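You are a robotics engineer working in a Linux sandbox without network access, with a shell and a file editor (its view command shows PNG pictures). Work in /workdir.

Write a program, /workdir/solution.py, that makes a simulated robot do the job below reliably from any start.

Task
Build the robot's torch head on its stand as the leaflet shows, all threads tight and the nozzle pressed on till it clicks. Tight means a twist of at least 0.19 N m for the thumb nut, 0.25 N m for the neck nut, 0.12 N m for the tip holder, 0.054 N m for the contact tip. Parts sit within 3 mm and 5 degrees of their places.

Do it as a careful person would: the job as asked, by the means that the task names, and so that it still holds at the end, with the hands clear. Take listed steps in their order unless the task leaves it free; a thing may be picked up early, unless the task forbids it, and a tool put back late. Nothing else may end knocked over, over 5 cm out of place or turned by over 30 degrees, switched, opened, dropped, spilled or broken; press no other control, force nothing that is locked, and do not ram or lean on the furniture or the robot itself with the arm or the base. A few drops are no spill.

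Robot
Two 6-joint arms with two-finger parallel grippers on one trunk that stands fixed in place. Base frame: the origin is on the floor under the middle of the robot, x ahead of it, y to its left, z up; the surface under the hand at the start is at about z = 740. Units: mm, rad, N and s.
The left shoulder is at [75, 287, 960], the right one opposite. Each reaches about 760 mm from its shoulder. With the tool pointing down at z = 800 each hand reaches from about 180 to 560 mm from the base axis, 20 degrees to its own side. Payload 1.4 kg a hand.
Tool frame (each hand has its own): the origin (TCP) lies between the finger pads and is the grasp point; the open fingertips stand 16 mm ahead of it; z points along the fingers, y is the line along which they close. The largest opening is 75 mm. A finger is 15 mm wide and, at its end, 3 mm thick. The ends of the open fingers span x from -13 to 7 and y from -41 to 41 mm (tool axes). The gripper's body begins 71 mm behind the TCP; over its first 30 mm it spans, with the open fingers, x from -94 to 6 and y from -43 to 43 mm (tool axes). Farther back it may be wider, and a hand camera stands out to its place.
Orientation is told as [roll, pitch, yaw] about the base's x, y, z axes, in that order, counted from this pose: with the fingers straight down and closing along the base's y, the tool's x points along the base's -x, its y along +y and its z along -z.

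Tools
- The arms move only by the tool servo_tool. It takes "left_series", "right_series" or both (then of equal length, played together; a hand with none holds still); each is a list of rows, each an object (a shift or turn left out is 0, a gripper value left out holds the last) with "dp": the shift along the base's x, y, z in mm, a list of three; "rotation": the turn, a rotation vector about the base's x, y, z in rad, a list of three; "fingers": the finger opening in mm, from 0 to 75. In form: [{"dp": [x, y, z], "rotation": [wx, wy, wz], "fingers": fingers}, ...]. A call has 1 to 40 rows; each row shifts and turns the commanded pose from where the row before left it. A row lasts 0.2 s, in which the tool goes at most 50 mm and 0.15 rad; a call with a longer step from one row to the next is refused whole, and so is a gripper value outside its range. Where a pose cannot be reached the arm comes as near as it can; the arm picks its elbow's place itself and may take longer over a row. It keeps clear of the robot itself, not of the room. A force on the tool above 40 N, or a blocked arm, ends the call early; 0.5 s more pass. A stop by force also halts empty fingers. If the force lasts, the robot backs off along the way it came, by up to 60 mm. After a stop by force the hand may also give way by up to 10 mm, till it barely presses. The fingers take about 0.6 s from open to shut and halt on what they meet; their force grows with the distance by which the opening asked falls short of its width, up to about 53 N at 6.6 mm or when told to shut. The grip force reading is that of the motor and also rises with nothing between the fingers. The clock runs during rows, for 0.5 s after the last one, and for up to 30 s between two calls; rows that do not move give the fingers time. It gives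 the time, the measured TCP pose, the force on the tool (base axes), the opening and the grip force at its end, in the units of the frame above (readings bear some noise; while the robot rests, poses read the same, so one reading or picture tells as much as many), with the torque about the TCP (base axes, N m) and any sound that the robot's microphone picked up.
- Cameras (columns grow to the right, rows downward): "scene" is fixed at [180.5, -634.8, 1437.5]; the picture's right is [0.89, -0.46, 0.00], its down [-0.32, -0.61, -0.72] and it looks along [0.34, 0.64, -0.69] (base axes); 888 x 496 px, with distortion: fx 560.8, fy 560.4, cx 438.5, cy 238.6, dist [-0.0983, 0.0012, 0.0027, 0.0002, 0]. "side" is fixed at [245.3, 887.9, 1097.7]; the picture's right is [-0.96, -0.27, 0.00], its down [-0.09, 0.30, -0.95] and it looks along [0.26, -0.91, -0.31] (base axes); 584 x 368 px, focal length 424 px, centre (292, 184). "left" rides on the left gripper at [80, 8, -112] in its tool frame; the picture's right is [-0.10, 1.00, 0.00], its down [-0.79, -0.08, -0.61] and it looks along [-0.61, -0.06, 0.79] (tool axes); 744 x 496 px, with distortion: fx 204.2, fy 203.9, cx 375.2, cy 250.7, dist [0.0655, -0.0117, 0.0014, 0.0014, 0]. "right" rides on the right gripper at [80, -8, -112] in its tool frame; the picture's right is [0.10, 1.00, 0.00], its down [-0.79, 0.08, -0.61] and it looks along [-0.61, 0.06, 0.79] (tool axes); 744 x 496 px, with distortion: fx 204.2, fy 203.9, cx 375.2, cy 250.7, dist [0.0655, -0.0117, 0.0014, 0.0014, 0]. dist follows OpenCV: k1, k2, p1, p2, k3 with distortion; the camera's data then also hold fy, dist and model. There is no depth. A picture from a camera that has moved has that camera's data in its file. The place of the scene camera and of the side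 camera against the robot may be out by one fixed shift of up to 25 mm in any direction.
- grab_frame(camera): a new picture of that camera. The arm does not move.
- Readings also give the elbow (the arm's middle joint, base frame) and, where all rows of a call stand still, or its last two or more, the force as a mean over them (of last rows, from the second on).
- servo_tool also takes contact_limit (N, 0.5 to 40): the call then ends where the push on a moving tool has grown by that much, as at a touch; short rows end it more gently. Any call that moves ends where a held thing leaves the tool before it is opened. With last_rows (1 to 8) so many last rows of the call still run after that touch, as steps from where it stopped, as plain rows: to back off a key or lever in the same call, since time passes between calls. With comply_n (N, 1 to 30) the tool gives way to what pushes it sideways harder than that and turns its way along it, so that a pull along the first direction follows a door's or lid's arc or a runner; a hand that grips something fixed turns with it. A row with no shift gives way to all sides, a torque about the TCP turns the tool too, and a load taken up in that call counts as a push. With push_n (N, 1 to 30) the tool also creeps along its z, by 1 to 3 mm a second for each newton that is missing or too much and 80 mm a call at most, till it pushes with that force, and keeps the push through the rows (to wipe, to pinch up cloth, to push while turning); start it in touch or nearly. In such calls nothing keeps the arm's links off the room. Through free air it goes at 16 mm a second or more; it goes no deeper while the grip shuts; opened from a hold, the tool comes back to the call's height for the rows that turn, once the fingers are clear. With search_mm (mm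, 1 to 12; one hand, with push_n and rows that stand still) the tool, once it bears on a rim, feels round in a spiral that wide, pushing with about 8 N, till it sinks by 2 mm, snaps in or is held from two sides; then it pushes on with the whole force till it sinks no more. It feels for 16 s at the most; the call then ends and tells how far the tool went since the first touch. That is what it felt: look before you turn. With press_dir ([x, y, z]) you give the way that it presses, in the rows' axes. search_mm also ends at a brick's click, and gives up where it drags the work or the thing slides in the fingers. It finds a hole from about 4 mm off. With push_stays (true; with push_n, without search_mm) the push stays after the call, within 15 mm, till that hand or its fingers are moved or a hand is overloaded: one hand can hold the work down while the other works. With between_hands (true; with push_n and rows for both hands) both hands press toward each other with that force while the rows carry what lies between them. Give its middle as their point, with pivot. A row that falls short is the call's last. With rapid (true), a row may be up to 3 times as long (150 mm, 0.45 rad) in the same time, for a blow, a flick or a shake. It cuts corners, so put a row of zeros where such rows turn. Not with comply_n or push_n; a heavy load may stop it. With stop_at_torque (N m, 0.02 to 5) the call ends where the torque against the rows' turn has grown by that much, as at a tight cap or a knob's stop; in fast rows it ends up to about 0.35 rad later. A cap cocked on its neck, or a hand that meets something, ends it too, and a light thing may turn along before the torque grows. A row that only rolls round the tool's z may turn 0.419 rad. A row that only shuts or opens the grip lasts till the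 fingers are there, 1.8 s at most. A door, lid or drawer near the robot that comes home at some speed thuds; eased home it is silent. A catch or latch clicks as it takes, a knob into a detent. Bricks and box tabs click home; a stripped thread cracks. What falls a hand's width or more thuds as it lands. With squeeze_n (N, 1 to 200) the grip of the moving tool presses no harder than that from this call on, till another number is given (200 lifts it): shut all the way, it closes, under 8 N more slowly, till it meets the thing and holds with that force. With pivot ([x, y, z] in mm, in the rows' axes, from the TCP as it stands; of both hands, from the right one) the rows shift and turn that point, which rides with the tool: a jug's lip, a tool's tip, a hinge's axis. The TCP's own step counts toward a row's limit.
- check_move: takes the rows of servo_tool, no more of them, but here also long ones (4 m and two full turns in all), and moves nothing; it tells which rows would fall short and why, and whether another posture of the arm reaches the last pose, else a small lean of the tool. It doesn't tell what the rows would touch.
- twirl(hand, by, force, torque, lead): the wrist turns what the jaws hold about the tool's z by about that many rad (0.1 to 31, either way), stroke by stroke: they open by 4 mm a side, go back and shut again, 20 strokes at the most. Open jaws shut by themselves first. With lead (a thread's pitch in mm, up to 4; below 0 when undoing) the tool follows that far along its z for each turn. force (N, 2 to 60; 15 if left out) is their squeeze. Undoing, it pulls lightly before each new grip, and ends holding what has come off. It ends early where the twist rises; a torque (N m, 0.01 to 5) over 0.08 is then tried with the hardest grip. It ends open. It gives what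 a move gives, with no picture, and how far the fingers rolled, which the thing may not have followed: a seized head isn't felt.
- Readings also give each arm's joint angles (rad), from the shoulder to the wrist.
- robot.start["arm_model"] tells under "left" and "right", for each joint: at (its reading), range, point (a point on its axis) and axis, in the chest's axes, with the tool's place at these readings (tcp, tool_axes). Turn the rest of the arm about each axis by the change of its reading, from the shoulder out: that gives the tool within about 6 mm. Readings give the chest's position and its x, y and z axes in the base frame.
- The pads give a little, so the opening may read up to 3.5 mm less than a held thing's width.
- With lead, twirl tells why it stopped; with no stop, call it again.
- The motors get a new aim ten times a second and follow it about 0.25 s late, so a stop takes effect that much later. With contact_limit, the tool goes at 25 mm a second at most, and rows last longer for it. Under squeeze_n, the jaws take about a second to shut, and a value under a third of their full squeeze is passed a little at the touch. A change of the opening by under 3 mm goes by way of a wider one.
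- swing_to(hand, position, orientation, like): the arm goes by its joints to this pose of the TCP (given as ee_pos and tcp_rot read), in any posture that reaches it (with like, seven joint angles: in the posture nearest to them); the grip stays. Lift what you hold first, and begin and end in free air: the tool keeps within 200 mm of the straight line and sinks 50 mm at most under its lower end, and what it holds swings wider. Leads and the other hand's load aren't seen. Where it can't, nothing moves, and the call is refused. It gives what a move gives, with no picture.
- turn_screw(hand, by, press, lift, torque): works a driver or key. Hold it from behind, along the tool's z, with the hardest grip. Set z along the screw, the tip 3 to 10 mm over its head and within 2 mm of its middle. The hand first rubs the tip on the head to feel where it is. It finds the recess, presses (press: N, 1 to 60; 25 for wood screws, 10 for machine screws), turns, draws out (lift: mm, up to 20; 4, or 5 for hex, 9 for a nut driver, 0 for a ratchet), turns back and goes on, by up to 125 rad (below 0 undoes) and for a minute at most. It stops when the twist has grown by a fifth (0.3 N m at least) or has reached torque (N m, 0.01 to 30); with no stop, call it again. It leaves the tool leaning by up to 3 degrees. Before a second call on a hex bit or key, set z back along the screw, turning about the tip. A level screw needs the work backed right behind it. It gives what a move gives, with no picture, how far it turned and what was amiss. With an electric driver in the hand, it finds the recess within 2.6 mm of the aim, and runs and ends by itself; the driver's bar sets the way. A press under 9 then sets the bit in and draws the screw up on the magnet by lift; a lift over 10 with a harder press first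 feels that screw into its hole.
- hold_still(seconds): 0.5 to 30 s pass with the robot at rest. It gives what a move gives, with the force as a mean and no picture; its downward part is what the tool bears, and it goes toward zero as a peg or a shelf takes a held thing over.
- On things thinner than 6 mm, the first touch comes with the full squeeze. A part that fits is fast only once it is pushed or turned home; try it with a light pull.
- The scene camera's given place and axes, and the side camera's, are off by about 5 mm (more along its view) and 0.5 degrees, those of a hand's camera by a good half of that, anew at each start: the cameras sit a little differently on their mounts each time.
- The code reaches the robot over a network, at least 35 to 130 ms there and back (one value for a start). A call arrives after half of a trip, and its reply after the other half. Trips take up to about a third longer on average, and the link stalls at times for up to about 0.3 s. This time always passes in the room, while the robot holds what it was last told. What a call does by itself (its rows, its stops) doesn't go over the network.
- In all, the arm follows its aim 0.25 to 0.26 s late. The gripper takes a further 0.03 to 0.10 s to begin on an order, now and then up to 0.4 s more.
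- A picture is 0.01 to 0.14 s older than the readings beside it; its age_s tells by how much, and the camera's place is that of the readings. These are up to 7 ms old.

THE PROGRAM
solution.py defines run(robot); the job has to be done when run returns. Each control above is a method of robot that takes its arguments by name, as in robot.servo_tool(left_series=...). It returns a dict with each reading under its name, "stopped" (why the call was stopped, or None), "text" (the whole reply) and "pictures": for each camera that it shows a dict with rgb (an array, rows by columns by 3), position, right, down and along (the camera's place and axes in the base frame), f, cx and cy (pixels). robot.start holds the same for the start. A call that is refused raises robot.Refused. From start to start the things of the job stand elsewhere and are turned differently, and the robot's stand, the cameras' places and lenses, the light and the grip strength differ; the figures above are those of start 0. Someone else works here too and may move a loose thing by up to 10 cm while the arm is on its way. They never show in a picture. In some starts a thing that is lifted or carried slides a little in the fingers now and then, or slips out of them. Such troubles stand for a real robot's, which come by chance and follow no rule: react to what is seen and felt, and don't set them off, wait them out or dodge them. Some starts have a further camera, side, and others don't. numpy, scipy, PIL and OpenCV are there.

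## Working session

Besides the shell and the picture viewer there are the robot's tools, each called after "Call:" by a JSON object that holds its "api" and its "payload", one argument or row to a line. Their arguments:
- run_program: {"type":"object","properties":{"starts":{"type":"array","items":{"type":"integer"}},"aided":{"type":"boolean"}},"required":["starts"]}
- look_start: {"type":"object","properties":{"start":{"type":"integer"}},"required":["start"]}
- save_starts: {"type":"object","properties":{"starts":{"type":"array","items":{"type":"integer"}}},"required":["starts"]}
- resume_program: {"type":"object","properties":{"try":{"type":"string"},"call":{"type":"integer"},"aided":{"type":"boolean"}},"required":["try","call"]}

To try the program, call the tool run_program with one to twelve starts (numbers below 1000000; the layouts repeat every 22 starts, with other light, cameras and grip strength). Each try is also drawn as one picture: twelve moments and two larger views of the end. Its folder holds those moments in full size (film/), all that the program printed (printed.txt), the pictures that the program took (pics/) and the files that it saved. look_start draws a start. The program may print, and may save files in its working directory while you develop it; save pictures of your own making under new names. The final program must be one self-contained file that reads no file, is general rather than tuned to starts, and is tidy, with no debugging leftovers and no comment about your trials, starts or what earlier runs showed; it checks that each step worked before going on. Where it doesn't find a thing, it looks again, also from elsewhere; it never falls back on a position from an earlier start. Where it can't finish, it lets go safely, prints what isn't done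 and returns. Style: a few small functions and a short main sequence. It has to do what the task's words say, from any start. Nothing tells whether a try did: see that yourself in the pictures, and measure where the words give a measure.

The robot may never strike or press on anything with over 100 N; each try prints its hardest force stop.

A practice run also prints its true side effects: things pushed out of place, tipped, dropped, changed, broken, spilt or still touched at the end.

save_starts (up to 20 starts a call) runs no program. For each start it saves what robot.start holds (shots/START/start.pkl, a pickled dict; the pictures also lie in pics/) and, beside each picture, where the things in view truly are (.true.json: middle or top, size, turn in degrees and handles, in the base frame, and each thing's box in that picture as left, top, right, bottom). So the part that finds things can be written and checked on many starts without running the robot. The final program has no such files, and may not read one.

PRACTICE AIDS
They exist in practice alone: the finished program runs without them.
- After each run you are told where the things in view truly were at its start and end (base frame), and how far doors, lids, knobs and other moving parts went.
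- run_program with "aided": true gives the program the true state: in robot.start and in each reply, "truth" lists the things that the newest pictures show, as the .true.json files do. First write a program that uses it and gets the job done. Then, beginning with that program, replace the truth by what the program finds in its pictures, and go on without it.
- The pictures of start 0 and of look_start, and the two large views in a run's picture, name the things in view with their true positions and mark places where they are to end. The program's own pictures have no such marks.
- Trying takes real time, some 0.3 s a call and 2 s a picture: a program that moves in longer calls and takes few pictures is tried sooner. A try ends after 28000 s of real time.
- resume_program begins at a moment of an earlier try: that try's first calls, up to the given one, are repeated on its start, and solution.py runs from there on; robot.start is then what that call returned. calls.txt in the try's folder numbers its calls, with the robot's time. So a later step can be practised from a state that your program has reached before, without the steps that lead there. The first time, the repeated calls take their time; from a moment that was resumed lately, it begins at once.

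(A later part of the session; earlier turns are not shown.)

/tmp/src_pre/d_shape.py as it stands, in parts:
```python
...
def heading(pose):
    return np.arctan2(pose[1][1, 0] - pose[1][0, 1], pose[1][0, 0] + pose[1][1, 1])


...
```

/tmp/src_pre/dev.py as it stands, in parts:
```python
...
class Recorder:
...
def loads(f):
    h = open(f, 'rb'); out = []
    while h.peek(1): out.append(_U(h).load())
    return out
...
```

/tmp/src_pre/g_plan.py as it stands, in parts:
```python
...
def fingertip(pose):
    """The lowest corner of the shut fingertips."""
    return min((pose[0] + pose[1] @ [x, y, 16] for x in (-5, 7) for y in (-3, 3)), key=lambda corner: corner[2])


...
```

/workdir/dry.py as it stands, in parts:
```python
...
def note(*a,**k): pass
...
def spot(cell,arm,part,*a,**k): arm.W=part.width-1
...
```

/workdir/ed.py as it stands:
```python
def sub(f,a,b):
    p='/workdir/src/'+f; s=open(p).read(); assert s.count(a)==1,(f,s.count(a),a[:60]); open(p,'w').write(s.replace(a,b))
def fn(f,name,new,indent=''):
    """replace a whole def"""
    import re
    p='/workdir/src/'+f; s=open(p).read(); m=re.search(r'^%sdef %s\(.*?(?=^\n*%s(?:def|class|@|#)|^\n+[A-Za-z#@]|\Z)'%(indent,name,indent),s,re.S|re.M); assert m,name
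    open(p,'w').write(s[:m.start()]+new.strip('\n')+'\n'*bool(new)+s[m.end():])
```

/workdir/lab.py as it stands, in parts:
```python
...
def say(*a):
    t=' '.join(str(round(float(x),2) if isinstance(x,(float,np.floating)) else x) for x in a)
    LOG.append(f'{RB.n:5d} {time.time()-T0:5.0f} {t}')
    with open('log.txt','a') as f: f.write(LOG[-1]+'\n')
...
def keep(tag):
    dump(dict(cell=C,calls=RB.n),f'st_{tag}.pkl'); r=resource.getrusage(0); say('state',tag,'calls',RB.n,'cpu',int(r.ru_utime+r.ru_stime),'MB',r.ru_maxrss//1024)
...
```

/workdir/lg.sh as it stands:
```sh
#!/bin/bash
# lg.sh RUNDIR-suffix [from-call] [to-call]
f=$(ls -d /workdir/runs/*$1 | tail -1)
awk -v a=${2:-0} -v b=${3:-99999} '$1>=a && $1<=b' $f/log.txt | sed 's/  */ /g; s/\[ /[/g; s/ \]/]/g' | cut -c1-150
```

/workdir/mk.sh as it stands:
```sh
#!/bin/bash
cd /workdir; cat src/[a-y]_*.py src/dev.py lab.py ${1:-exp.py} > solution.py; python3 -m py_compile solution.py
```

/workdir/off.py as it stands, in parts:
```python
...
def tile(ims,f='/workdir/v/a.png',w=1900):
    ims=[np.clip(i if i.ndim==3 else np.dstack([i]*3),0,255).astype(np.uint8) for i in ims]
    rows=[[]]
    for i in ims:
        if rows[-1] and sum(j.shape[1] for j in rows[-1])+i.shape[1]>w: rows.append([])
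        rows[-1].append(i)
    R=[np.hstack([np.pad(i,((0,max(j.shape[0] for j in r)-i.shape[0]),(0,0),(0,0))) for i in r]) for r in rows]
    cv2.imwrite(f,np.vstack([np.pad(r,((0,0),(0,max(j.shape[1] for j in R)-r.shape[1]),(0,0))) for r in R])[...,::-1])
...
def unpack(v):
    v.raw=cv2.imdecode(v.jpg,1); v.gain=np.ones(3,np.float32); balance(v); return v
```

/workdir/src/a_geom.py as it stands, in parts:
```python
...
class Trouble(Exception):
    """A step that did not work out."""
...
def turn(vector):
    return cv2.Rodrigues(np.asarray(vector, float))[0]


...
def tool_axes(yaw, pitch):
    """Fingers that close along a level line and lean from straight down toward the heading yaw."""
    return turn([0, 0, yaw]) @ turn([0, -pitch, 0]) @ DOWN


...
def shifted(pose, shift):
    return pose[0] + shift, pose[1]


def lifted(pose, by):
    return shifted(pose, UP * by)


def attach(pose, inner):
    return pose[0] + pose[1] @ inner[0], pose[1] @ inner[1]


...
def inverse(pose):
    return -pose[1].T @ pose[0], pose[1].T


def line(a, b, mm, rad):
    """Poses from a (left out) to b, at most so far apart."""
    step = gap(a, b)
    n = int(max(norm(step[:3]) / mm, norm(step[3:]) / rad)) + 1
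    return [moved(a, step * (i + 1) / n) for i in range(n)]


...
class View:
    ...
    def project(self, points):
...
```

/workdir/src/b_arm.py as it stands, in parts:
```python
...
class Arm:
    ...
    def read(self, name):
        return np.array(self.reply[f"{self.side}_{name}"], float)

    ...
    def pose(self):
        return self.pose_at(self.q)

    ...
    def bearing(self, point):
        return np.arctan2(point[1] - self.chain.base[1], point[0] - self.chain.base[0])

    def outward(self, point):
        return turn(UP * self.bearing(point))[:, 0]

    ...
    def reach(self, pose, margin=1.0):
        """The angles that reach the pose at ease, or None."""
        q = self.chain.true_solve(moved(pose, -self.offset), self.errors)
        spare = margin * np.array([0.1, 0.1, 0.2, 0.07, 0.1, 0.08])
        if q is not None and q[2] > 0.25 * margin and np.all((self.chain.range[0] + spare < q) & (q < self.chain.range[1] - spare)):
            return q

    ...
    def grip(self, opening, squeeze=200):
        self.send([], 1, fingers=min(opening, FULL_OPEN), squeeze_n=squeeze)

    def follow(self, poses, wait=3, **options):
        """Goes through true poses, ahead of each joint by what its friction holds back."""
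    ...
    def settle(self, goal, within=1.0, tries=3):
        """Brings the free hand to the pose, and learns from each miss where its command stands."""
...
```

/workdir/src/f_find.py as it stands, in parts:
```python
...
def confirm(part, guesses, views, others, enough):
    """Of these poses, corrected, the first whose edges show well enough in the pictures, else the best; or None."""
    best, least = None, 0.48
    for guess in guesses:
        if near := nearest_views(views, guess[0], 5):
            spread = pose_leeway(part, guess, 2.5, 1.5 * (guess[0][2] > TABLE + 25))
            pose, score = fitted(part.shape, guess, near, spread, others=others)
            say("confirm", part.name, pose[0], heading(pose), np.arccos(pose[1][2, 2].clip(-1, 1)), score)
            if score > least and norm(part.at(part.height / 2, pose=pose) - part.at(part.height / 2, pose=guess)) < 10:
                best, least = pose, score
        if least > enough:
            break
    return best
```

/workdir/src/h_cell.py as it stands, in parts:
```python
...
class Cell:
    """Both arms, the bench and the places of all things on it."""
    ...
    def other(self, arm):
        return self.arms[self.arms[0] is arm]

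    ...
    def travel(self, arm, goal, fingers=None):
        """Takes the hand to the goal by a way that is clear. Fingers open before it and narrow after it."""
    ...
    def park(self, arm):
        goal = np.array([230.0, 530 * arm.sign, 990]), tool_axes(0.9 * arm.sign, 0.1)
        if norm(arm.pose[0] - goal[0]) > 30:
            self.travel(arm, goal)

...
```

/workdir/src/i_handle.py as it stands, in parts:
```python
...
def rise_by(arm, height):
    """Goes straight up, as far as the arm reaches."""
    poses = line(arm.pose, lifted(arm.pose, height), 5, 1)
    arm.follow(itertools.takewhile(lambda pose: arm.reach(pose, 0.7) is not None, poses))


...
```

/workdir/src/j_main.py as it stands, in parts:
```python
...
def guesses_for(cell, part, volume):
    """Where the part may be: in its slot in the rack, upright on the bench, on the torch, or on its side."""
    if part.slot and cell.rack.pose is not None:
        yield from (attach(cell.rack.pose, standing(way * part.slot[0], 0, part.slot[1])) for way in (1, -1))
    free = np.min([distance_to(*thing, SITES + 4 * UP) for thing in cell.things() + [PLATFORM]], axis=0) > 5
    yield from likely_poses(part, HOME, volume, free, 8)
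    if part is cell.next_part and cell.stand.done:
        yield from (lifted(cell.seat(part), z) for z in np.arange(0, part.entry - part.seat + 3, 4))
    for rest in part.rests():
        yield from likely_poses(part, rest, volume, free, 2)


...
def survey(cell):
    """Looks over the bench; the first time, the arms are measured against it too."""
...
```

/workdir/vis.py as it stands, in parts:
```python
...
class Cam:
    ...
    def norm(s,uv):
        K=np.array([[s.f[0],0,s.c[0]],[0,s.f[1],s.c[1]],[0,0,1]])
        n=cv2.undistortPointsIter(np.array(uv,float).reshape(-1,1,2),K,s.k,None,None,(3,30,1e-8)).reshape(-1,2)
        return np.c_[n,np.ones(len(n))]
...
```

View /workdir/v/a.png

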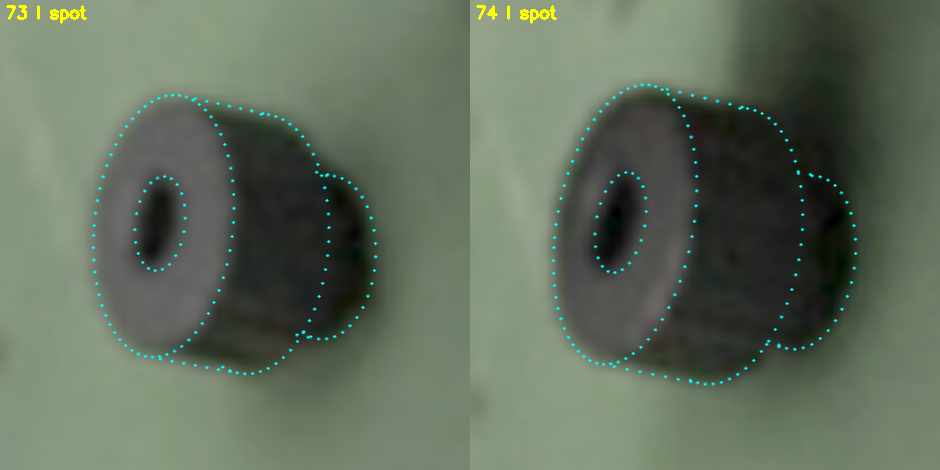

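```bash
cd /workdir && python3 - <<'EOF'
exec(open('ed.py').read())
sub('j_main.py',"[PLATFORM]], axis=0) > 5\n","[PLATFORM]], axis=0) > max(part.width / 2 - 2, 5)\n")
sub('f_find.py','''            say("confirm", part.name, pose[0], heading(pose), np.arccos(pose[1][2, 2].clip(-1, 1)), score)
''','')
sub('f_find.py','''    return best''','''    say("confirm", part.name, best and best[0], best and heading(best), best and np.arccos(best[1][2, 2].clip(-1, 1)), least)
    return best''')
EOF
cat > exp_drag.py <<'EOF'
def trial(cell,part,pitch,beyond,depth,length):
    arm=min(cell.arms,key=lambda a:norm(part.pose[0]-a.chain.base))
    while True:
        point=np.r_[part.pose[0][:2],part.top]; out=arm.outward(point)
        axes=tool_axes(arm.bearing(point),pitch)@turn(UP*1.5)
        tool=point+beyond*out-fingertip((np.zeros(3),axes)),axes
        if arm.reach(tool,0.6) is not None: break
        if beyond>8: beyond-=2
        else: pitch+=0.02
        if pitch>1.3: raise Trouble('too far')
    say('TRIAL r',norm((point-arm.chain.base)[:2]),'pitch',pitch,'beyond',beyond,'depth',depth)
    tool=attach(inverse(part.pose),tool); way=-length*out
    cell.park(cell.other(arm))
    cell.travel(arm,shifted(attach(part.pose,tool),40*UP-25*out),fingers=0)
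    for height in (20,6):
        spot(cell,arm,part,4,least=0.42); arm.go(lifted(attach(part.pose,tool),height),mm=4)
    tool=attach(part.pose,tool)
    arm.go(lifted(tool,-depth),mm=3)
    say('pressing',gap(tool,arm.pose)[:3],arm.read('wrist_force'))
    note('pressed',[cell.see(arm,False)],[part.thing])
    for k in range(2):
        arm.follow(line(shifted(tool,way*k/2-depth*UP),shifted(tool,way*(k+1)/2-depth*UP),2,1))
        say('dragged',gap(tool,arm.pose)[:3],arm.read('wrist_force'))
        note('drag',[cell.see(arm,False)],[(part.shape,shifted(part.pose,way*(k+1)/2))])
    rise_by(arm,25)
    part.pose=shifted(part.pose,way); spot(cell,arm,part,6,least=0.57)
    say('RESULT r',norm((part.pose[0]-arm.chain.base)[:2]))
def run(robot):
    global RB,C
    RB=Recorder(robot); C=Cell(RB)
    try:
        survey(C); keep(0)
        far=lambda p: min(norm(p.pose[0][:2]-a.chain.base[:2]) for a in C.arms)
        part=max(C.parts[2:4],key=far)
        k=int(abs(robot.start['left_ee_pos'][0])*10+abs(robot.start['left_ee_pos'][1])*10)%3
        pitch,beyond,depth=[(1.05,18,6),(1.05,8,4),(1.15,18,4)][k]
        for k in range(3): trial(C,part,pitch,beyond,depth,24)
    except Exception: say(traceback.format_exc()[-120:])
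EOF
./mk.sh exp_drag.py
```

```text
(no output)
```

Call:
{"api": "run_program", "payload": {
  "starts": [9,31,53,75,97,104,38]
}}

```text
start 9: the program ran to its end; ended at 184 s after 56 calls; force stops 0; side effects: none; picture: runs/047_start9/film.png
truly, at the start (base frame, mm): insulating plate middle [396.0, 327.0, 745.0], turned -78.0 degrees; torch body middle [425.0, 550.0, 766.0], turned -118.0 degrees; rubber boot middle [618.0, 135.0, 755.0], turned 172.0 degrees; torch neck middle [570.0, -5.0, 808.0], turned -90.0 degrees; wire liner middle [570.0, -65.0, 768.0], turned -90.0 degrees; insulator sleeve middle [404.0, 1.0, 747.0], turned -108.0 degrees; gas diffuser middle [488.0, -261.0, 746.0], turned 110.0 degrees; thumb nut middle [550.0, 330.0, 749.0], turned 47.0 degrees; thumb nut middle [752.0, 565.0, 749.0], turned -175.0 degrees; neck nut middle [483.0, 294.0, 749.0], turned -139.0 degrees; tip holder middle [521.0, -12.0, 758.0], turned 161.0 degrees; contact tip middle [570.0, -120.0, 791.0], turned -90.0 degrees; gas nozzle middle [378.0, -182.0, 777.0], turned 0.0 degrees
truly, at the end (base frame, mm): insulating plate middle [396.0, 327.0, 745.0], turned -78.0 degrees; torch body middle [425.0, 550.0, 766.0], turned -118.0 degrees; rubber boot middle [618.0, 135.0, 755.0], turned 172.0 degrees; torch neck middle [570.0, -5.0, 808.0], turned -90.0 degrees; wire liner middle [570.0, -65.0, 768.0], turned -90.0 degrees; insulator sleeve middle [404.0, 1.0, 747.0], turned -108.0 degrees; gas diffuser middle [488.0, -261.0, 746.0], turned 110.0 degrees; thumb nut middle [550.0, 330.0, 749.0], turned 47.0 degrees; thumb nut middle [752.0, 565.0, 749.0], turned -175.0 degrees; neck nut middle [483.0, 294.0, 749.0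], turned -139.0 degrees; tip holder middle [521.0, -12.0, 758.0], turned 161.0 degrees; contact tip middle [570.0, -120.0, 791.0], turned -90.0 degrees; gas nozzle middle [378.0, -182.0, 777.0], turned 0.0 degrees; leaflet middle [790.0, 157.0, 873.0], turned -94.0 degrees

start 31: the program ran to its end; ended at 177 s after 48 calls; force stops 0; side effects: none; picture: runs/047_start31/film.png
truly, at the start (base frame, mm): insulating plate middle [396.0, 327.0, 745.0], turned -78.0 degrees; torch body middle [425.0, 550.0, 766.0], turned -118.0 degrees; rubber boot middle [618.0, 135.0, 755.0], turned 172.0 degrees; torch neck middle [570.0, -5.0, 808.0], turned -90.0 degrees; wire liner middle [570.0, -65.0, 768.0], turned -90.0 degrees; insulator sleeve middle [404.0, 1.0, 747.0], turned -108.0 degrees; gas diffuser middle [488.0, -261.0, 746.0], turned 110.0 degrees; thumb nut middle [550.0, 330.0, 749.0], turned 47.0 degrees; thumb nut middle [752.0, 565.0, 749.0], turned -175.0 degrees; neck nut middle [483.0, 294.0, 749.0], turned -139.0 degrees; tip holder middle [521.0, -12.0, 758.0], turned 161.0 degrees; contact tip middle [570.0, -120.0, 791.0], turned -90.0 degrees; gas nozzle middle [378.0, -182.0, 777.0], turned 0.0 degrees
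truly, at the end (base frame, mm): insulating plate middle [396.0, 327.0, 745.0], turned -78.0 degrees; torch body middle [425.0, 550.0, 766.0], turned -118.0 degrees; rubber boot middle [618.0, 135.0, 755.0], turned 172.0 degrees; torch neck middle [570.0, -5.0, 808.0], turned -90.0 degrees; insulator sleeve middle [404.0, 1.0, 747.0], turned -108.0 degrees; gas diffuser middle [488.0, -261.0, 746.0], turned 110.0 degrees; thumb nut middle [550.0, 330.0, 749.0], turned 47.0 degrees; thumb nut middle [752.0, 565.0, 749.0], turned -175.0 degrees; neck nut middle [483.0, 294.0, 749.0], turned -139.0 degrees; tip holder middle [521.0, -12.0, 758.0], turned 161.0 degrees; contact tip middle [570.0, -120.0, 791.0], turned -90.0 degrees; gas nozzle middle [378.0, -182.0, 777.0], turned 0.0 degrees; leaflet middle [790.0, 157.0, 873.0], turned -94.0 degrees

start 53: the program ran to its end; ended at 178 s after 49 calls; force stops 0; side effects: none; picture: runs/047_start53/film.png
truly, at the start (base frame, mm): insulating plate middle [396.0, 327.0, 745.0], turned -78.0 degrees; torch body middle [425.0, 550.0, 766.0], turned -118.0 degrees; rubber boot middle [618.0, 135.0, 755.0], turned 172.0 degrees; torch neck middle [570.0, -5.0, 808.0], turned -90.0 degrees; wire liner middle [570.0, -65.0, 768.0], turned -90.0 degrees; insulator sleeve middle [404.0, 1.0, 747.0], turned -108.0 degrees; gas diffuser middle [488.0, -261.0, 746.0], turned 110.0 degrees; thumb nut middle [550.0, 330.0, 749.0], turned 47.0 degrees; thumb nut middle [752.0, 565.0, 749.0], turned -175.0 degrees; neck nut middle [483.0, 294.0, 749.0], turned -139.0 degrees; tip holder middle [521.0, -12.0, 758.0], turned 161.0 degrees; contact tip middle [570.0, -120.0, 791.0], turned -90.0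 degrees; gas nozzle middle [378.0, -182.0, 777.0], turned 0.0 degrees
truly, at the end (base frame, mm): insulating plate middle [396.0, 327.0, 745.0], turned -78.0 degrees; torch body middle [425.0, 550.0, 766.0], turned -118.0 degrees; rubber boot middle [618.0, 135.0, 755.0], turned 172.0 degrees; torch neck middle [570.0, -5.0, 808.0], turned -90.0 degrees; insulator sleeve middle [404.0, 1.0, 747.0], turned -108.0 degrees; gas diffuser middle [488.0, -261.0, 746.0], turned 110.0 degrees; thumb nut middle [550.0, 330.0, 749.0], turned 47.0 degrees; thumb nut middle [752.0, 565.0, 749.0], turned -175.0 degrees; neck nut middle [483.0, 294.0, 749.0], turned -139.0 degrees; tip holder middle [521.0, -12.0, 758.0], turned 161.0 degrees; contact tip middle [570.0, -120.0, 791.0], turned -90.0 degrees; gas nozzle middle [378.0, -182.0, 777.0], turned 0.0 degrees; leaflet middle [790.0, 157.0, 873.0], turned -94.0 degrees

start 75: the program ran to its end; ended at 182 s after 56 calls; force stops 0; side effects: none; picture: runs/047_start75/film.png
truly, at the start (base frame, mm): insulating plate middle [396.0, 327.0, 745.0], turned -78.0 degrees; torch body middle [425.0, 550.0, 766.0], turned -118.0 degrees; rubber boot middle [618.0, 135.0, 755.0], turned 172.0 degrees; torch neck middle [570.0, -5.0, 808.0], turned -90.0 degrees; wire liner middle [570.0, -65.0, 768.0], turned -90.0 degrees; insulator sleeve middle [404.0, 1.0, 747.0], turned -108.0 degrees; gas diffuser middle [488.0, -261.0, 746.0], turned 110.0 degrees; thumb nut middle [550.0, 330.0, 749.0], turned 47.0 degrees; thumb nut middle [752.0, 565.0, 749.0], turned -175.0 degrees; neck nut middle [483.0, 294.0, 749.0], turned -139.0 degrees; tip holder middle [521.0, -12.0, 758.0], turned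 161.0 degrees; contact tip middle [570.0, -120.0, 791.0], turned -90.0 degrees; gas nozzle middle [378.0, -182.0, 777.0], turned 0.0 degrees
truly, at the end (base frame, mm): insulating plate middle [396.0, 327.0, 745.0], turned -78.0 degrees; torch body middle [425.0, 550.0, 766.0], turned -118.0 degrees; rubber boot middle [618.0, 135.0, 755.0], turned 172.0 degrees; torch neck middle [570.0, -5.0, 808.0], turned -90.0 degrees; insulator sleeve middle [404.0, 1.0, 747.0], turned -108.0 degrees; gas diffuser middle [488.0, -261.0, 746.0], turned 110.0 degrees; thumb nut middle [550.0, 330.0, 749.0], turned 47.0 degrees; thumb nut middle [751.0, 564.0, 749.0], turned -174.0 degrees; neck nut middle [483.0, 294.0, 749.0], turned -139.0 degrees; tip holder middle [521.0, -12.0, 758.0], turned 161.0 degrees; contact tip middle [570.0, -120.0, 791.0], turned -90.0 degrees; gas nozzle middle [378.0, -182.0, 777.0], turned 0.0 degrees; leaflet middle [790.0, 157.0, 873.0], turned -94.0 degrees

start 97: the program ran to its end; ended at 186 s after 50 calls; force stops 0; side effects: none; picture: runs/047_start97/film.png
truly, at the start (base frame, mm): insulating plate middle [396.0, 327.0, 745.0], turned -78.0 degrees; torch body middle [425.0, 550.0, 766.0], turned -118.0 degrees; rubber boot middle [618.0, 135.0, 755.0], turned 172.0 degrees; torch neck middle [570.0, -5.0, 808.0], turned -90.0 degrees; insulator sleeve middle [404.0, 1.0, 747.0], turned -108.0 degrees; gas diffuser middle [488.0, -261.0, 746.0], turned 110.0 degrees; thumb nut middle [550.0, 330.0, 749.0], turned 47.0 degrees; thumb nut middle [752.0, 565.0, 749.0], turned -175.0 degrees; neck nut middle [483.0, 294.0, 749.0], turned -139.0 degrees; tip holder middle [521.0, -12.0, 758.0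], turned 161.0 degrees; contact tip middle [570.0, -120.0, 791.0], turned -90.0 degrees; gas nozzle middle [378.0, -182.0, 777.0], turned 0.0 degrees
truly, at the end (base frame, mm): insulating plate middle [396.0, 327.0, 745.0], turned -78.0 degrees; torch body middle [425.0, 550.0, 766.0], turned -118.0 degrees; rubber boot middle [618.0, 135.0, 755.0], turned 172.0 degrees; torch neck middle [570.0, -5.0, 808.0], turned -90.0 degrees; insulator sleeve middle [404.0, 1.0, 747.0], turned -108.0 degrees; gas diffuser middle [488.0, -261.0, 746.0], turned 110.0 degrees; thumb nut middle [550.0, 330.0, 749.0], turned 47.0 degrees; thumb nut middle [753.0, 565.0, 749.0], turned -175.0 degrees; neck nut middle [483.0, 294.0, 749.0], turned -139.0 degrees; tip holder middle [521.0, -12.0, 758.0], turned 161.0 degrees; contact tip middle [570.0, -120.0, 791.0], turned -90.0 degrees; gas nozzle middle [378.0, -182.0, 777.0], turned 0.0 degrees; leaflet middle [790.0, 157.0, 873.0], turned -94.0 degrees

start 104: the program ran to its end; ended at 190 s after 57 calls; force stops 0; side effects: none; picture: runs/047_start104/film.png
truly, at the start (base frame, mm): insulating plate middle [429.0, 226.0, 745.0], turned -87.0 degrees; torch body middle [618.0, 66.0, 766.0], turned 141.0 degrees; rubber boot middle [510.0, 433.0, 755.0], turned -27.0 degrees; torch neck middle [570.0, -205.0, 808.0], turned -90.0 degrees; wire liner middle [570.0, -265.0, 768.0], turned -90.0 degrees; insulator sleeve middle [395.0, -155.0, 747.0], turned 56.0 degrees; gas diffuser middle [571.0, -63.0, 746.0], turned 98.0 degrees; thumb nut middle [753.0, 214.0, 749.0], turned -18.0 degrees; thumb nut middle [624.0, 351.0, 749.0], turned 79.0 degrees; neck nut middle [393.0, 42.0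, 749.0], turned -117.0 degrees; tip holder middle [408.0, -234.0, 758.0], turned 163.0 degrees; contact tip middle [570.0, -320.0, 791.0], turned -90.0 degrees; gas nozzle middle [317.0, -77.0, 777.0], turned 124.0 degrees
truly, at the end (base frame, mm): insulating plate middle [429.0, 226.0, 745.0], turned -87.0 degrees; torch body middle [618.0, 66.0, 766.0], turned 141.0 degrees; rubber boot middle [510.0, 433.0, 755.0], turned -27.0 degrees; torch neck middle [570.0, -205.0, 808.0], turned -90.0 degrees; wire liner middle [570.0, -265.0, 768.0], turned -90.0 degrees; insulator sleeve middle [395.0, -155.0, 747.0], turned 56.0 degrees; gas diffuser middle [571.0, -63.0, 746.0], turned 98.0 degrees; thumb nut middle [754.0, 213.0, 749.0], turned -19.0 degrees; thumb nut middle [624.0, 351.0, 749.0], turned 79.0 degrees; neck nut middle [393.0, 42.0, 749.0], turned -117.0 degrees; tip holder middle [408.0, -234.0, 758.0], turned 163.0 degrees; contact tip middle [570.0, -320.0, 791.0], turned -90.0 degrees; gas nozzle middle [317.0, -77.0, 777.0], turned 124.0 degrees; leaflet middle [807.0, -115.0, 873.0], turned -93.0 degrees

start 38: the program ran to its end; ended at 188 s after 57 calls; force stops 0; side effects: none; picture: runs/047_start38/film.png
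truly, at the start (base frame, mm): insulating plate middle [429.0, 226.0, 745.0], turned -87.0 degrees; torch body middle [618.0, 66.0, 766.0], turned 141.0 degrees; rubber boot middle [510.0, 433.0, 755.0], turned -27.0 degrees; torch neck middle [570.0, -205.0, 808.0], turned -90.0 degrees; wire liner middle [570.0, -265.0, 768.0], turned -90.0 degrees; insulator sleeve middle [395.0, -155.0, 747.0], turned 56.0 degrees; gas diffuser middle [571.0, -63.0, 746.0], turned 98.0 degrees; thumb nut middle [753.0, 214.0, 749.0], turned -18.0 degrees; thumb nut middle [624.0, 351.0, 749.0], turned 79.0 degrees; neck nut middle [393.0, 42.0, 749.0], turned -117.0 degrees; tip holder middle [408.0, -234.0, 758.0], turned 163.0 degrees; contact tip middle [570.0, -320.0, 791.0], turned -90.0 degrees; gas nozzle middle [317.0, -77.0, 777.0], turned 124.0 degrees
truly, at the end (base frame, mm): insulating plate middle [429.0, 226.0, 745.0], turned -87.0 degrees; torch body middle [618.0, 66.0, 766.0], turned 141.0 degrees; rubber boot middle [510.0, 433.0, 755.0], turned -27.0 degrees; torch neck middle [570.0, -205.0, 808.0], turned -90.0 degrees; wire liner middle [570.0, -265.0, 768.0], turned -90.0 degrees; insulator sleeve middle [395.0, -155.0, 747.0], turned 56.0 degrees; gas diffuser middle [571.0, -63.0, 746.0], turned 98.0 degrees; thumb nut middle [754.0, 213.0, 749.0], turned -19.0 degrees; thumb nut middle [624.0, 351.0, 749.0], turned 79.0 degrees; neck nut middle [393.0, 42.0, 749.0], turned -117.0 degrees; tip holder middle [408.0, -234.0, 758.0], turned 163.0 degrees; contact tip middle [570.0, -320.0, 791.0], turned -90.0 degrees; gas nozzle middle [317.0, -77.0, 777.0], turned 124.0 degrees; leaflet middle [807.0, -115.0, 873.0], turned -93.0 degrees
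```

```bash
cd /workdir; for s in 9 31 53 75 97 104 38; do echo == $s; ./lg.sh 047_start$s | grep -v "confirm\|survey\|state" | cut -c1-140; done
```

```text
== 9
 39 151 TRIAL r 734.22 pitch 1.05 beyond 8 depth 4
 45 178 #18 spot 0.63 [0.87 0.41 0.] [0. 0. 0.] [(0.74,)]
 47 180 #19 spot 0.6 [-0.15 0.33 0.] [0. 0. 0.] [(0.69,)]
 49 183 pressing [2.29 -0.3 -0.19] [-6.4 -2.6 2.7]
 50 184 #20 pressed 0 [0. 0. 0.] [0. 0. 0.] [(0.0,)]
 51 186 dragged [-7.39 -2.82 1.89] [8.2 1.8 -2.3]
 52 187 #21 drag 0 [0. 0. 0.] [0. 0. 0.] [(0.0,)]
 53 189 dragged [-17.72 -7.63 2.01] [7.3 2. -1.9]
 54 190 #22 drag 0 [0. 0. 0.] [0. 0. 0.] [(0.0,)]
 56 193 #23 spot 0.31 [6.93 9.67 0.] [0. 0. 0.] [(0.69,)]
 56 193 in spot
== 31
 39 175 TRIAL r 734.78 pitch 1.05 beyond 10 depth 6
 45 198 #18 spot 0.65 [0.79 0.56 0.] [0. 0. 0.] [(0.76,)]
 47 201 #19 spot 0.62 [-0.13 0.31 0.] [0. 0. 0.] [(0.7,)]
 48 202 the {self.side} arm does not reach {pose[0].round()}")
== 53
 40 177 TRIAL r 734.76 pitch 1.05 beyond 10 depth 6
 46 200 #18 spot 0.68 [0.44 0.42 0.] [0. 0. 0.] [(0.79,)]
 48 204 #19 spot 0.64 [-0.02 0.14 0.] [0. 0. 0.] [(0.75,)]
 49 205 the {self.side} arm does not reach {pose[0].round()}")
== 75
 39 174 TRIAL r 735.19 pitch 1.15 beyond 18 depth 4
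 45 197 #18 spot 0.68 [0.56 0.44 0.] [0. 0. 0.] [(0.82,)]
 47 199 #19 spot 0.63 [-0.04 0.09 0.] [0. 0. 0.] [(0.79,)]
 49 202 pressing [0.74 -0.47 -2.38] [-3.1 -0.8 3.6]
 50 205 #20 pressed 0 [0. 0. 0.] [0. 0. 0.] [(0.0,)]
 51 207 dragged [-8.43 -4.89 0.89] [8. 3.6 -2.7]
 52 208 #21 drag 0 [0. 0. 0.] [0. 0. 0.] [(0.0,)]
 53 211 dragged [-20.23 -6.76 0.93] [7.1 2.8 -2.3]
 54 212 #22 drag 0 [0. 0. 0.] [0. 0. 0.] [(0.0,)]
 56 215 #23 spot 0.36 [9.94 11.1 0.] [0. 0. 0.] [(0.75,)]
 56 215 in spot
== 97
 41 157 TRIAL r 734.07 pitch 1.05 beyond 10 depth 6
 47 183 #18 spot 0.65 [0.77 0.41 0.] [0. 0. 0.] [(0.75,)]
 49 186 #19 spot 0.61 [-0.19 0.21 0.] [0. 0. 0.] [(0.7,)]
 50 187 the {self.side} arm does not reach {pose[0].round()}")
== 104
 40 130 TRIAL r 726.05 pitch 1.05 beyond 8 depth 4
 46 155 #18 spot 0.69 [0.09 0.39 0.] [0. 0. 0.] [(0.79,)]
 48 158 #19 spot 0.68 [-0.11 0.33 0.] [0. 0. 0.] [(0.68,)]
 50 161 pressing [0.49 -0.19 0.3] [-1.1 -0.1 2.]
 51 162 #20 pressed 0 [0. 0. 0.] [0. 0. 0.] [(0.0,)]
 52 164 dragged [-9.82 2.19 2.34] [-5.4 1.4 1.1]
 53 165 #21 drag 0 [0. 0. 0.] [0. 0. 0.] [(0.0,)]
 54 166 dragged [-20.13 4.02 2.57] [6.7 -1.8 -1.7]
 55 167 #22 drag 0 [0. 0. 0.] [0. 0. 0.] [(0.0,)]
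 57 169 #23 spot 0.35 [14.49 6.7 0.] [0. 0. 0.] [(0.72,)]
 57 169 in spot
== 38
 40 170 TRIAL r 726.22 pitch 1.05 beyond 8 depth 4
 46 195 #18 spot 0.7 [0.15 0.37 0.] [0. 0. 0.] [(0.8,)]
 48 198 #19 spot 0.68 [-0.22 0.27 0.] [0. 0. 0.] [(0.71,)]
 50 202 pressing [0.54 -1.33 -0.03] [-0.9 -0.3 2.3]
 51 203 #20 pressed 0 [0. 0. 0.] [0. 0. 0.] [(0.0,)]
 52 205 dragged [-8.72 1.79 1.58] [-1.9 2.1 -0.2]
 53 207 #21 drag 0 [0. 0. 0.] [0. 0. 0.] [(0.0,)]
 54 209 dragged [-20.05 3.06 2.18] [7.4 -0.8 -1.7]
 55 210 #22 drag 0 [0. 0. 0.] [0. 0. 0.] [(0.0,)]
 57 214 #23 spot 0.34 [13.55 5.88 0.] [0. 0. 0.] [(0.74,)]
 57 214 in spot
```

```bash
cd /workdir && cat > t52.py <<'EOF'
exec(open('off.py').read())
ims=[]
for run in sys.argv[1:]:
    S=loads(glob.glob(f'runs/*{run}/shots.pkl')[-1]); S=[s for s in S if s[0]!='survey']
    for tag,v,things,_ in S[1:6]:
        unpack(v); c=v.project(S[1][2][0][1][0][None]+[0,0,10.])[0] if tag=='spot' and v is S[1][1] else c
        im=cv2.getRectSubPix((255*(v.rgb/255).clip(0,1)**0.6).astype(np.uint8),(110,110),(float(c[0]),float(c[1])))
        ims.append(np.rot90(cv2.resize(im,(370,370),interpolation=cv2.INTER_CUBIC),3))
tile(ims)
EOF
python3 t52.py 047_start9 047_start75 047_start104
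```

```text
(no output)
```

View /workdir/v/a.png

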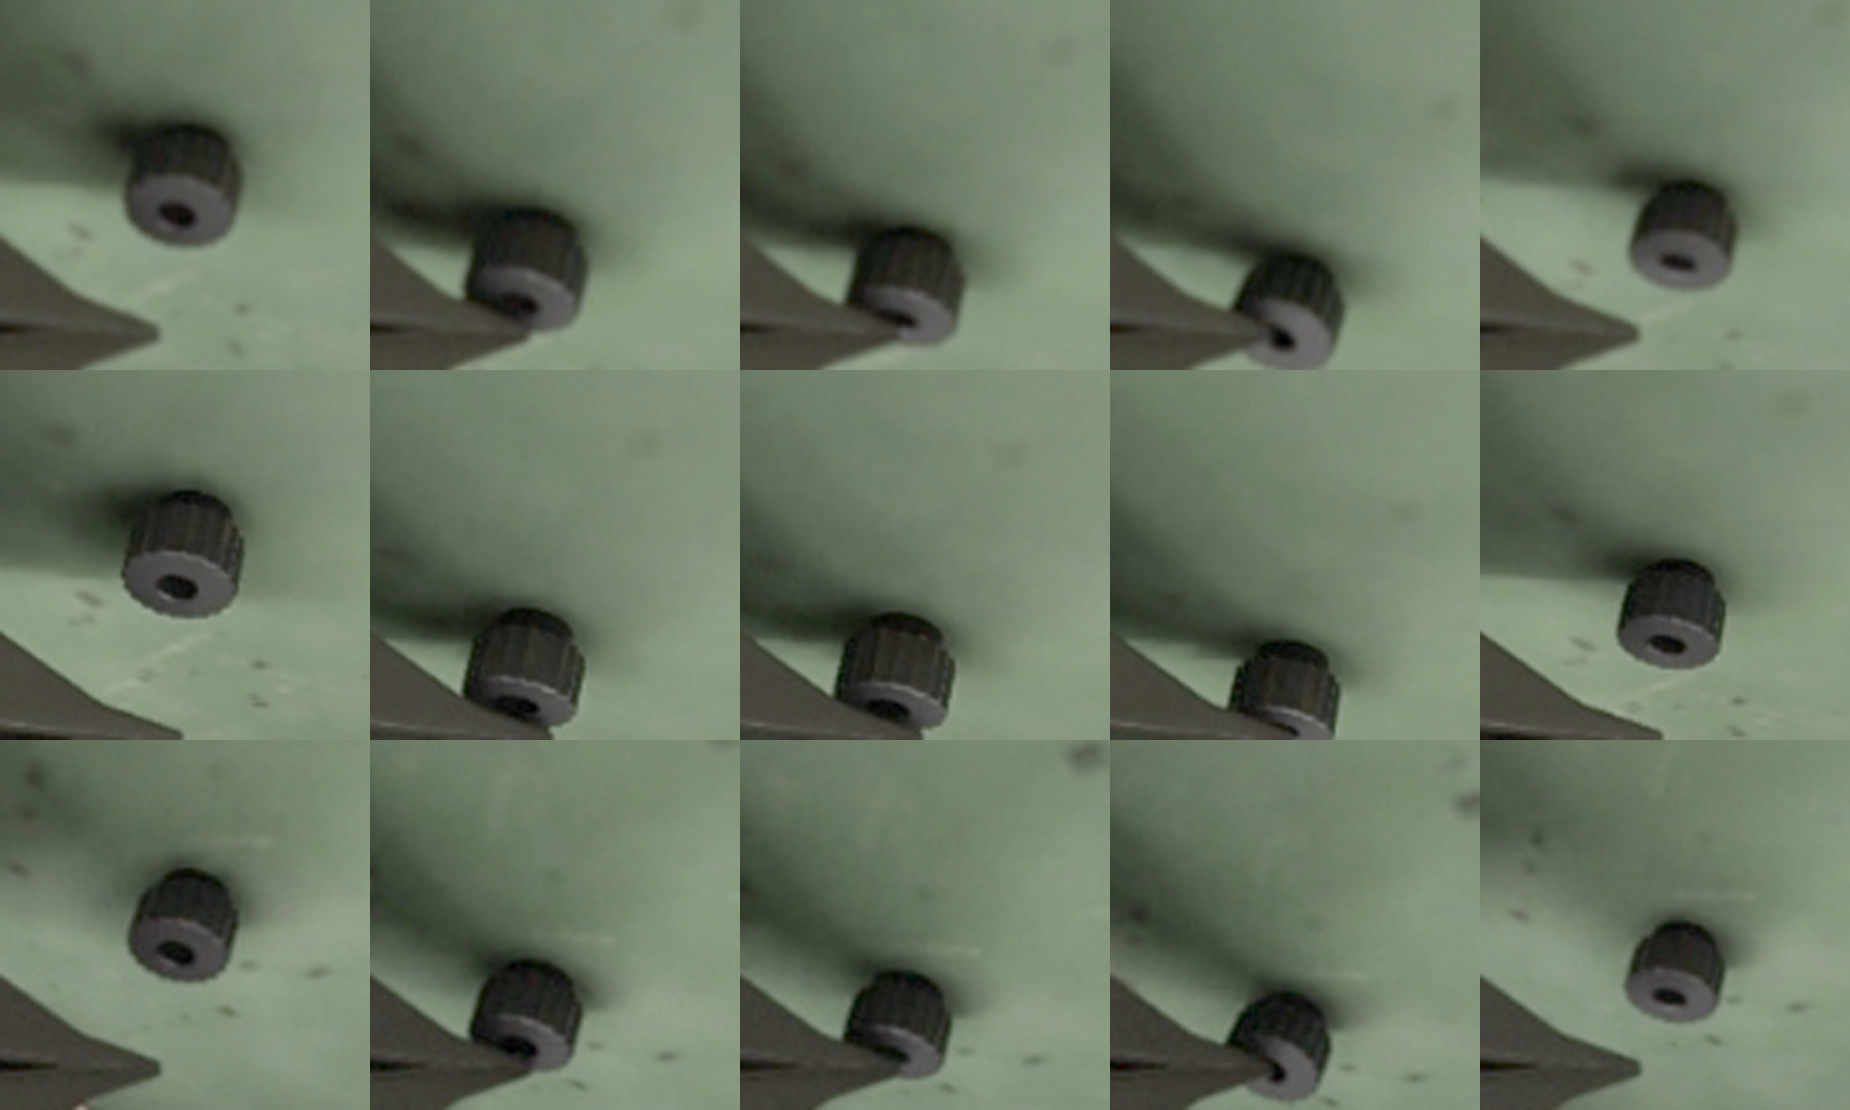

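```bash
cd /workdir && cat > exp_drag.py <<'EOF'
def trial(cell,part,mode,length=26):
    arm=min(cell.arms,key=lambda a:norm(part.pose[0]-a.chain.base))
    pitch,beyond=(1.1,8) if mode!='pinch' else (1.15,-6.5)
    while True:
        point=np.r_[part.pose[0][:2],part.top]; out=arm.outward(point)
        axes=tool_axes(arm.bearing(point),pitch)@turn(UP*np.pi/2)
        tool=point+beyond*out-fingertip((np.zeros(3),axes)),axes
        if mode=='pinch': tool=point+beyond*out-5*UP-axes@[1,0,16],axes
        if arm.reach(lifted(tool,-10),0.5) is not None: break
        pitch+=0.02
        if pitch>1.3: raise Trouble('too far')
    say('TRIAL',mode,'r',norm((point-arm.chain.base)[:2]),'pitch',pitch)
    tool=attach(inverse(part.pose),tool); way=-length*out
    cell.park(cell.other(arm))
    cell.travel(arm,shifted(attach(part.pose,tool),40*UP-25*out),fingers=20 if mode=='pinch' else 0)
    for height in (20,6):
        spot(cell,arm,part,4,least=0.42)
        arm.settle(shifted(attach(part.pose,tool),-height*1.5*axes[:,2] if mode=='pinch' else height*UP),tries=2)
    spot(cell,arm,part,1,least=0.42)
    tool=attach(part.pose,tool)
    if mode=='pinch':
        arm.settle(tool); say('at',gap(tool,arm.pose)[:3]); arm.grip(0,squeeze=10); say('opening',arm.opening)
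    elif mode=='deep': arm.go(lifted(tool,-10),mm=3)
    else: arm.go(lifted(tool,-3),mm=3)
    say('pressing',gap(tool,arm.pose)[:3],arm.read('wrist_force'))
    note('pressed',[cell.see(arm,False)],[part.thing])
    depth={'pinch':0,'deep':10,'push':3}[mode]
    for k in range(2):
        opt=dict(push_n=3,press_dir=[0,0,-1]) if mode=='push' else {}
        arm.follow(line(shifted(tool,way*k/2-depth*UP),shifted(tool,way*(k+1)/2-depth*UP),2,1),**opt)
        say('dragged',gap(tool,arm.pose)[:3],arm.read('wrist_force'),arm.opening)
        note('drag',[cell.see(arm,False)],[(part.shape,shifted(part.pose,way*(k+1)/2))])
        if mode=='push': break
    part.pose=shifted(part.pose,gap(tool,arm.pose)[:3]*[1,1,0])
    if mode=='pinch': arm.settle(shifted(tool,way)); arm.grip(20); arm.go(shifted(arm.pose,-25*axes[:,2]),mm=4)
    rise_by(arm,25)
    spot(cell,arm,part,6,least=0.57)
    say('RESULT r',norm((part.pose[0]-arm.chain.base)[:2]))
def run(robot):
    global RB,C
    RB=Recorder(robot); C=Cell(RB)
    try:
        survey(C); keep(0)
        far=lambda p: min(norm(p.pose[0][:2]-a.chain.base[:2]) for a in C.arms)
        part=max(C.parts[2:4],key=far)
        k=int(abs(robot.start['left_ee_pos'][0])*10+abs(robot.start['left_ee_pos'][1])*10)%3
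        for i in range(3): trial(C,part,['deep','pinch','push'][k])
    except Exception as e: say('EXC',e)
EOF
./mk.sh exp_drag.py
```

```text
(no output)
```

Call:
{"api": "run_program", "payload": {
  "starts": [9,31,75,104]
}}

```text
start 9: the program ran to its end; ended at 194 s after 67 calls; force stops 0; side effects: none; picture: runs/048_start9/film.png
truly, at the start (base frame, mm): insulating plate middle [396.0, 327.0, 745.0], turned -78.0 degrees; torch body middle [425.0, 550.0, 766.0], turned -118.0 degrees; rubber boot middle [618.0, 135.0, 755.0], turned 172.0 degrees; torch neck middle [570.0, -5.0, 808.0], turned -90.0 degrees; wire liner middle [570.0, -65.0, 768.0], turned -90.0 degrees; insulator sleeve middle [404.0, 1.0, 747.0], turned -108.0 degrees; gas diffuser middle [488.0, -261.0, 746.0], turned 110.0 degrees; thumb nut middle [550.0, 330.0, 749.0], turned 47.0 degrees; thumb nut middle [752.0, 565.0, 749.0], turned -175.0 degrees; neck nut middle [483.0, 294.0, 749.0], turned -139.0 degrees; tip holder middle [521.0, -12.0, 758.0], turned 161.0 degrees; contact tip middle [570.0, -120.0, 791.0], turned -90.0 degrees; gas nozzle middle [378.0, -182.0, 777.0], turned 0.0 degrees
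truly, at the end (base frame, mm): insulating plate middle [396.0, 327.0, 745.0], turned -78.0 degrees; torch body middle [425.0, 550.0, 766.0], turned -118.0 degrees; rubber boot middle [618.0, 135.0, 755.0], turned 172.0 degrees; torch neck middle [570.0, -5.0, 808.0], turned -90.0 degrees; wire liner middle [570.0, -65.0, 768.0], turned -90.0 degrees; insulator sleeve middle [404.0, 1.0, 747.0], turned -108.0 degrees; gas diffuser middle [488.0, -261.0, 746.0], turned 110.0 degrees; thumb nut middle [550.0, 330.0, 749.0], turned 47.0 degrees; thumb nut middle [761.0, 568.0, 749.0], turned -173.0 degrees; neck nut middle [483.0, 294.0, 749.0], turned -139.0 degrees; tip holder middle [521.0, -12.0, 758.0], turned 161.0 degrees; contact tip middle [570.0, -120.0, 791.0], turned -90.0 degrees; gas nozzle middle [378.0, -182.0, 777.0], turned 0.0 degrees; leaflet middle [790.0, 157.0, 873.0], turned -94.0 degrees

start 31: the program ran to its end; ended at 211 s after 75 calls; force stops 0; side effects: none; picture: runs/048_start31/film.png
truly, at the start (base frame, mm): insulating plate middle [396.0, 327.0, 745.0], turned -78.0 degrees; torch body middle [425.0, 550.0, 766.0], turned -118.0 degrees; rubber boot middle [618.0, 135.0, 755.0], turned 172.0 degrees; torch neck middle [570.0, -5.0, 808.0], turned -90.0 degrees; wire liner middle [570.0, -65.0, 768.0], turned -90.0 degrees; insulator sleeve middle [404.0, 1.0, 747.0], turned -108.0 degrees; gas diffuser middle [488.0, -261.0, 746.0], turned 110.0 degrees; thumb nut middle [550.0, 330.0, 749.0], turned 47.0 degrees; thumb nut middle [752.0, 565.0, 749.0], turned -175.0 degrees; neck nut middle [483.0, 294.0, 749.0], turned -139.0 degrees; tip holder middle [521.0, -12.0, 758.0], turned 161.0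 degrees; contact tip middle [570.0, -120.0, 791.0], turned -90.0 degrees; gas nozzle middle [378.0, -182.0, 777.0], turned 0.0 degrees
truly, at the end (base frame, mm): insulating plate middle [396.0, 327.0, 745.0], turned -78.0 degrees; torch body middle [425.0, 550.0, 766.0], turned -118.0 degrees; rubber boot middle [618.0, 135.0, 755.0], turned 172.0 degrees; torch neck middle [570.0, -5.0, 808.0], turned -90.0 degrees; insulator sleeve middle [404.0, 1.0, 747.0], turned -108.0 degrees; gas diffuser middle [488.0, -261.0, 746.0], turned 110.0 degrees; thumb nut middle [550.0, 330.0, 749.0], turned 47.0 degrees; thumb nut middle [748.0, 563.0, 749.0], turned -174.0 degrees; neck nut middle [483.0, 294.0, 749.0], turned -139.0 degrees; tip holder middle [521.0, -12.0, 758.0], turned 161.0 degrees; contact tip middle [570.0, -120.0, 791.0], turned -90.0 degrees; gas nozzle middle [378.0, -182.0, 777.0], turned 0.0 degrees; leaflet middle [790.0, 157.0, 873.0], turned -94.0 degrees

start 75: the program ran to its end; ended at 182 s after 57 calls; force stops 0; side effects: none; picture: runs/048_start75/film.png
truly, at the start (base frame, mm): insulating plate middle [396.0, 327.0, 745.0], turned -78.0 degrees; torch body middle [425.0, 550.0, 766.0], turned -118.0 degrees; rubber boot middle [618.0, 135.0, 755.0], turned 172.0 degrees; torch neck middle [570.0, -5.0, 808.0], turned -90.0 degrees; wire liner middle [570.0, -65.0, 768.0], turned -90.0 degrees; insulator sleeve middle [404.0, 1.0, 747.0], turned -108.0 degrees; gas diffuser middle [488.0, -261.0, 746.0], turned 110.0 degrees; thumb nut middle [550.0, 330.0, 749.0], turned 47.0 degrees; thumb nut middle [752.0, 565.0, 749.0], turned -175.0 degrees; neck nut middle [483.0, 294.0, 749.0], turned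 -139.0 degrees; tip holder middle [521.0, -12.0, 758.0], turned 161.0 degrees; contact tip middle [570.0, -120.0, 791.0], turned -90.0 degrees; gas nozzle middle [378.0, -182.0, 777.0], turned 0.0 degrees
truly, at the end (base frame, mm): insulating plate middle [396.0, 327.0, 745.0], turned -78.0 degrees; torch body middle [425.0, 550.0, 766.0], turned -118.0 degrees; rubber boot middle [618.0, 135.0, 755.0], turned 172.0 degrees; torch neck middle [570.0, -5.0, 808.0], turned -90.0 degrees; insulator sleeve middle [404.0, 1.0, 747.0], turned -108.0 degrees; gas diffuser middle [488.0, -261.0, 746.0], turned 110.0 degrees; thumb nut middle [550.0, 330.0, 749.0], turned 47.0 degrees; thumb nut middle [757.0, 567.0, 749.0], turned -174.0 degrees; neck nut middle [483.0, 294.0, 749.0], turned -139.0 degrees; tip holder middle [521.0, -12.0, 758.0], turned 161.0 degrees; contact tip middle [570.0, -120.0, 791.0], turned -90.0 degrees; gas nozzle middle [378.0, -182.0, 777.0], turned 0.0 degrees; leaflet middle [790.0, 157.0, 873.0], turned -94.0 degrees

start 104: the program ran to its end; ended at 200 s after 68 calls; force stops 0; side effects: none; picture: runs/048_start104/film.png
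truly, at the start (base frame, mm): insulating plate middle [429.0, 226.0, 745.0], turned -87.0 degrees; torch body middle [618.0, 66.0, 766.0], turned 141.0 degrees; rubber boot middle [510.0, 433.0, 755.0], turned -27.0 degrees; torch neck middle [570.0, -205.0, 808.0], turned -90.0 degrees; wire liner middle [570.0, -265.0, 768.0], turned -90.0 degrees; insulator sleeve middle [395.0, -155.0, 747.0], turned 56.0 degrees; gas diffuser middle [571.0, -63.0, 746.0], turned 98.0 degrees; thumb nut middle [753.0, 214.0, 749.0], turned -18.0 degrees; thumb nut middle [624.0, 351.0, 749.0], turned 79.0 degrees; neck nut middle [393.0, 42.0, 749.0], turned -117.0 degrees; tip holder middle [408.0, -234.0, 758.0], turned 163.0 degrees; contact tip middle [570.0, -320.0, 791.0], turned -90.0 degrees; gas nozzle middle [317.0, -77.0, 777.0], turned 124.0 degrees
truly, at the end (base frame, mm): insulating plate middle [429.0, 226.0, 745.0], turned -87.0 degrees; torch body middle [618.0, 66.0, 766.0], turned 141.0 degrees; rubber boot middle [510.0, 433.0, 755.0], turned -27.0 degrees; torch neck middle [570.0, -205.0, 808.0], turned -90.0 degrees; wire liner middle [570.0, -265.0, 768.0], turned -90.0 degrees; insulator sleeve middle [395.0, -155.0, 747.0], turned 56.0 degrees; gas diffuser middle [571.0, -63.0, 746.0], turned 98.0 degrees; thumb nut middle [761.0, 213.0, 749.0], turned -33.0 degrees; thumb nut middle [624.0, 351.0, 749.0], turned 79.0 degrees; neck nut middle [393.0, 42.0, 749.0], turned -117.0 degrees; tip holder middle [408.0, -234.0, 758.0], turned 163.0 degrees; contact tip middle [570.0, -320.0, 791.0], turned -90.0 degrees; gas nozzle middle [317.0, -77.0, 777.0], turned 124.0 degrees; leaflet middle [807.0, -115.0, 873.0], turned -93.0 degrees
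```

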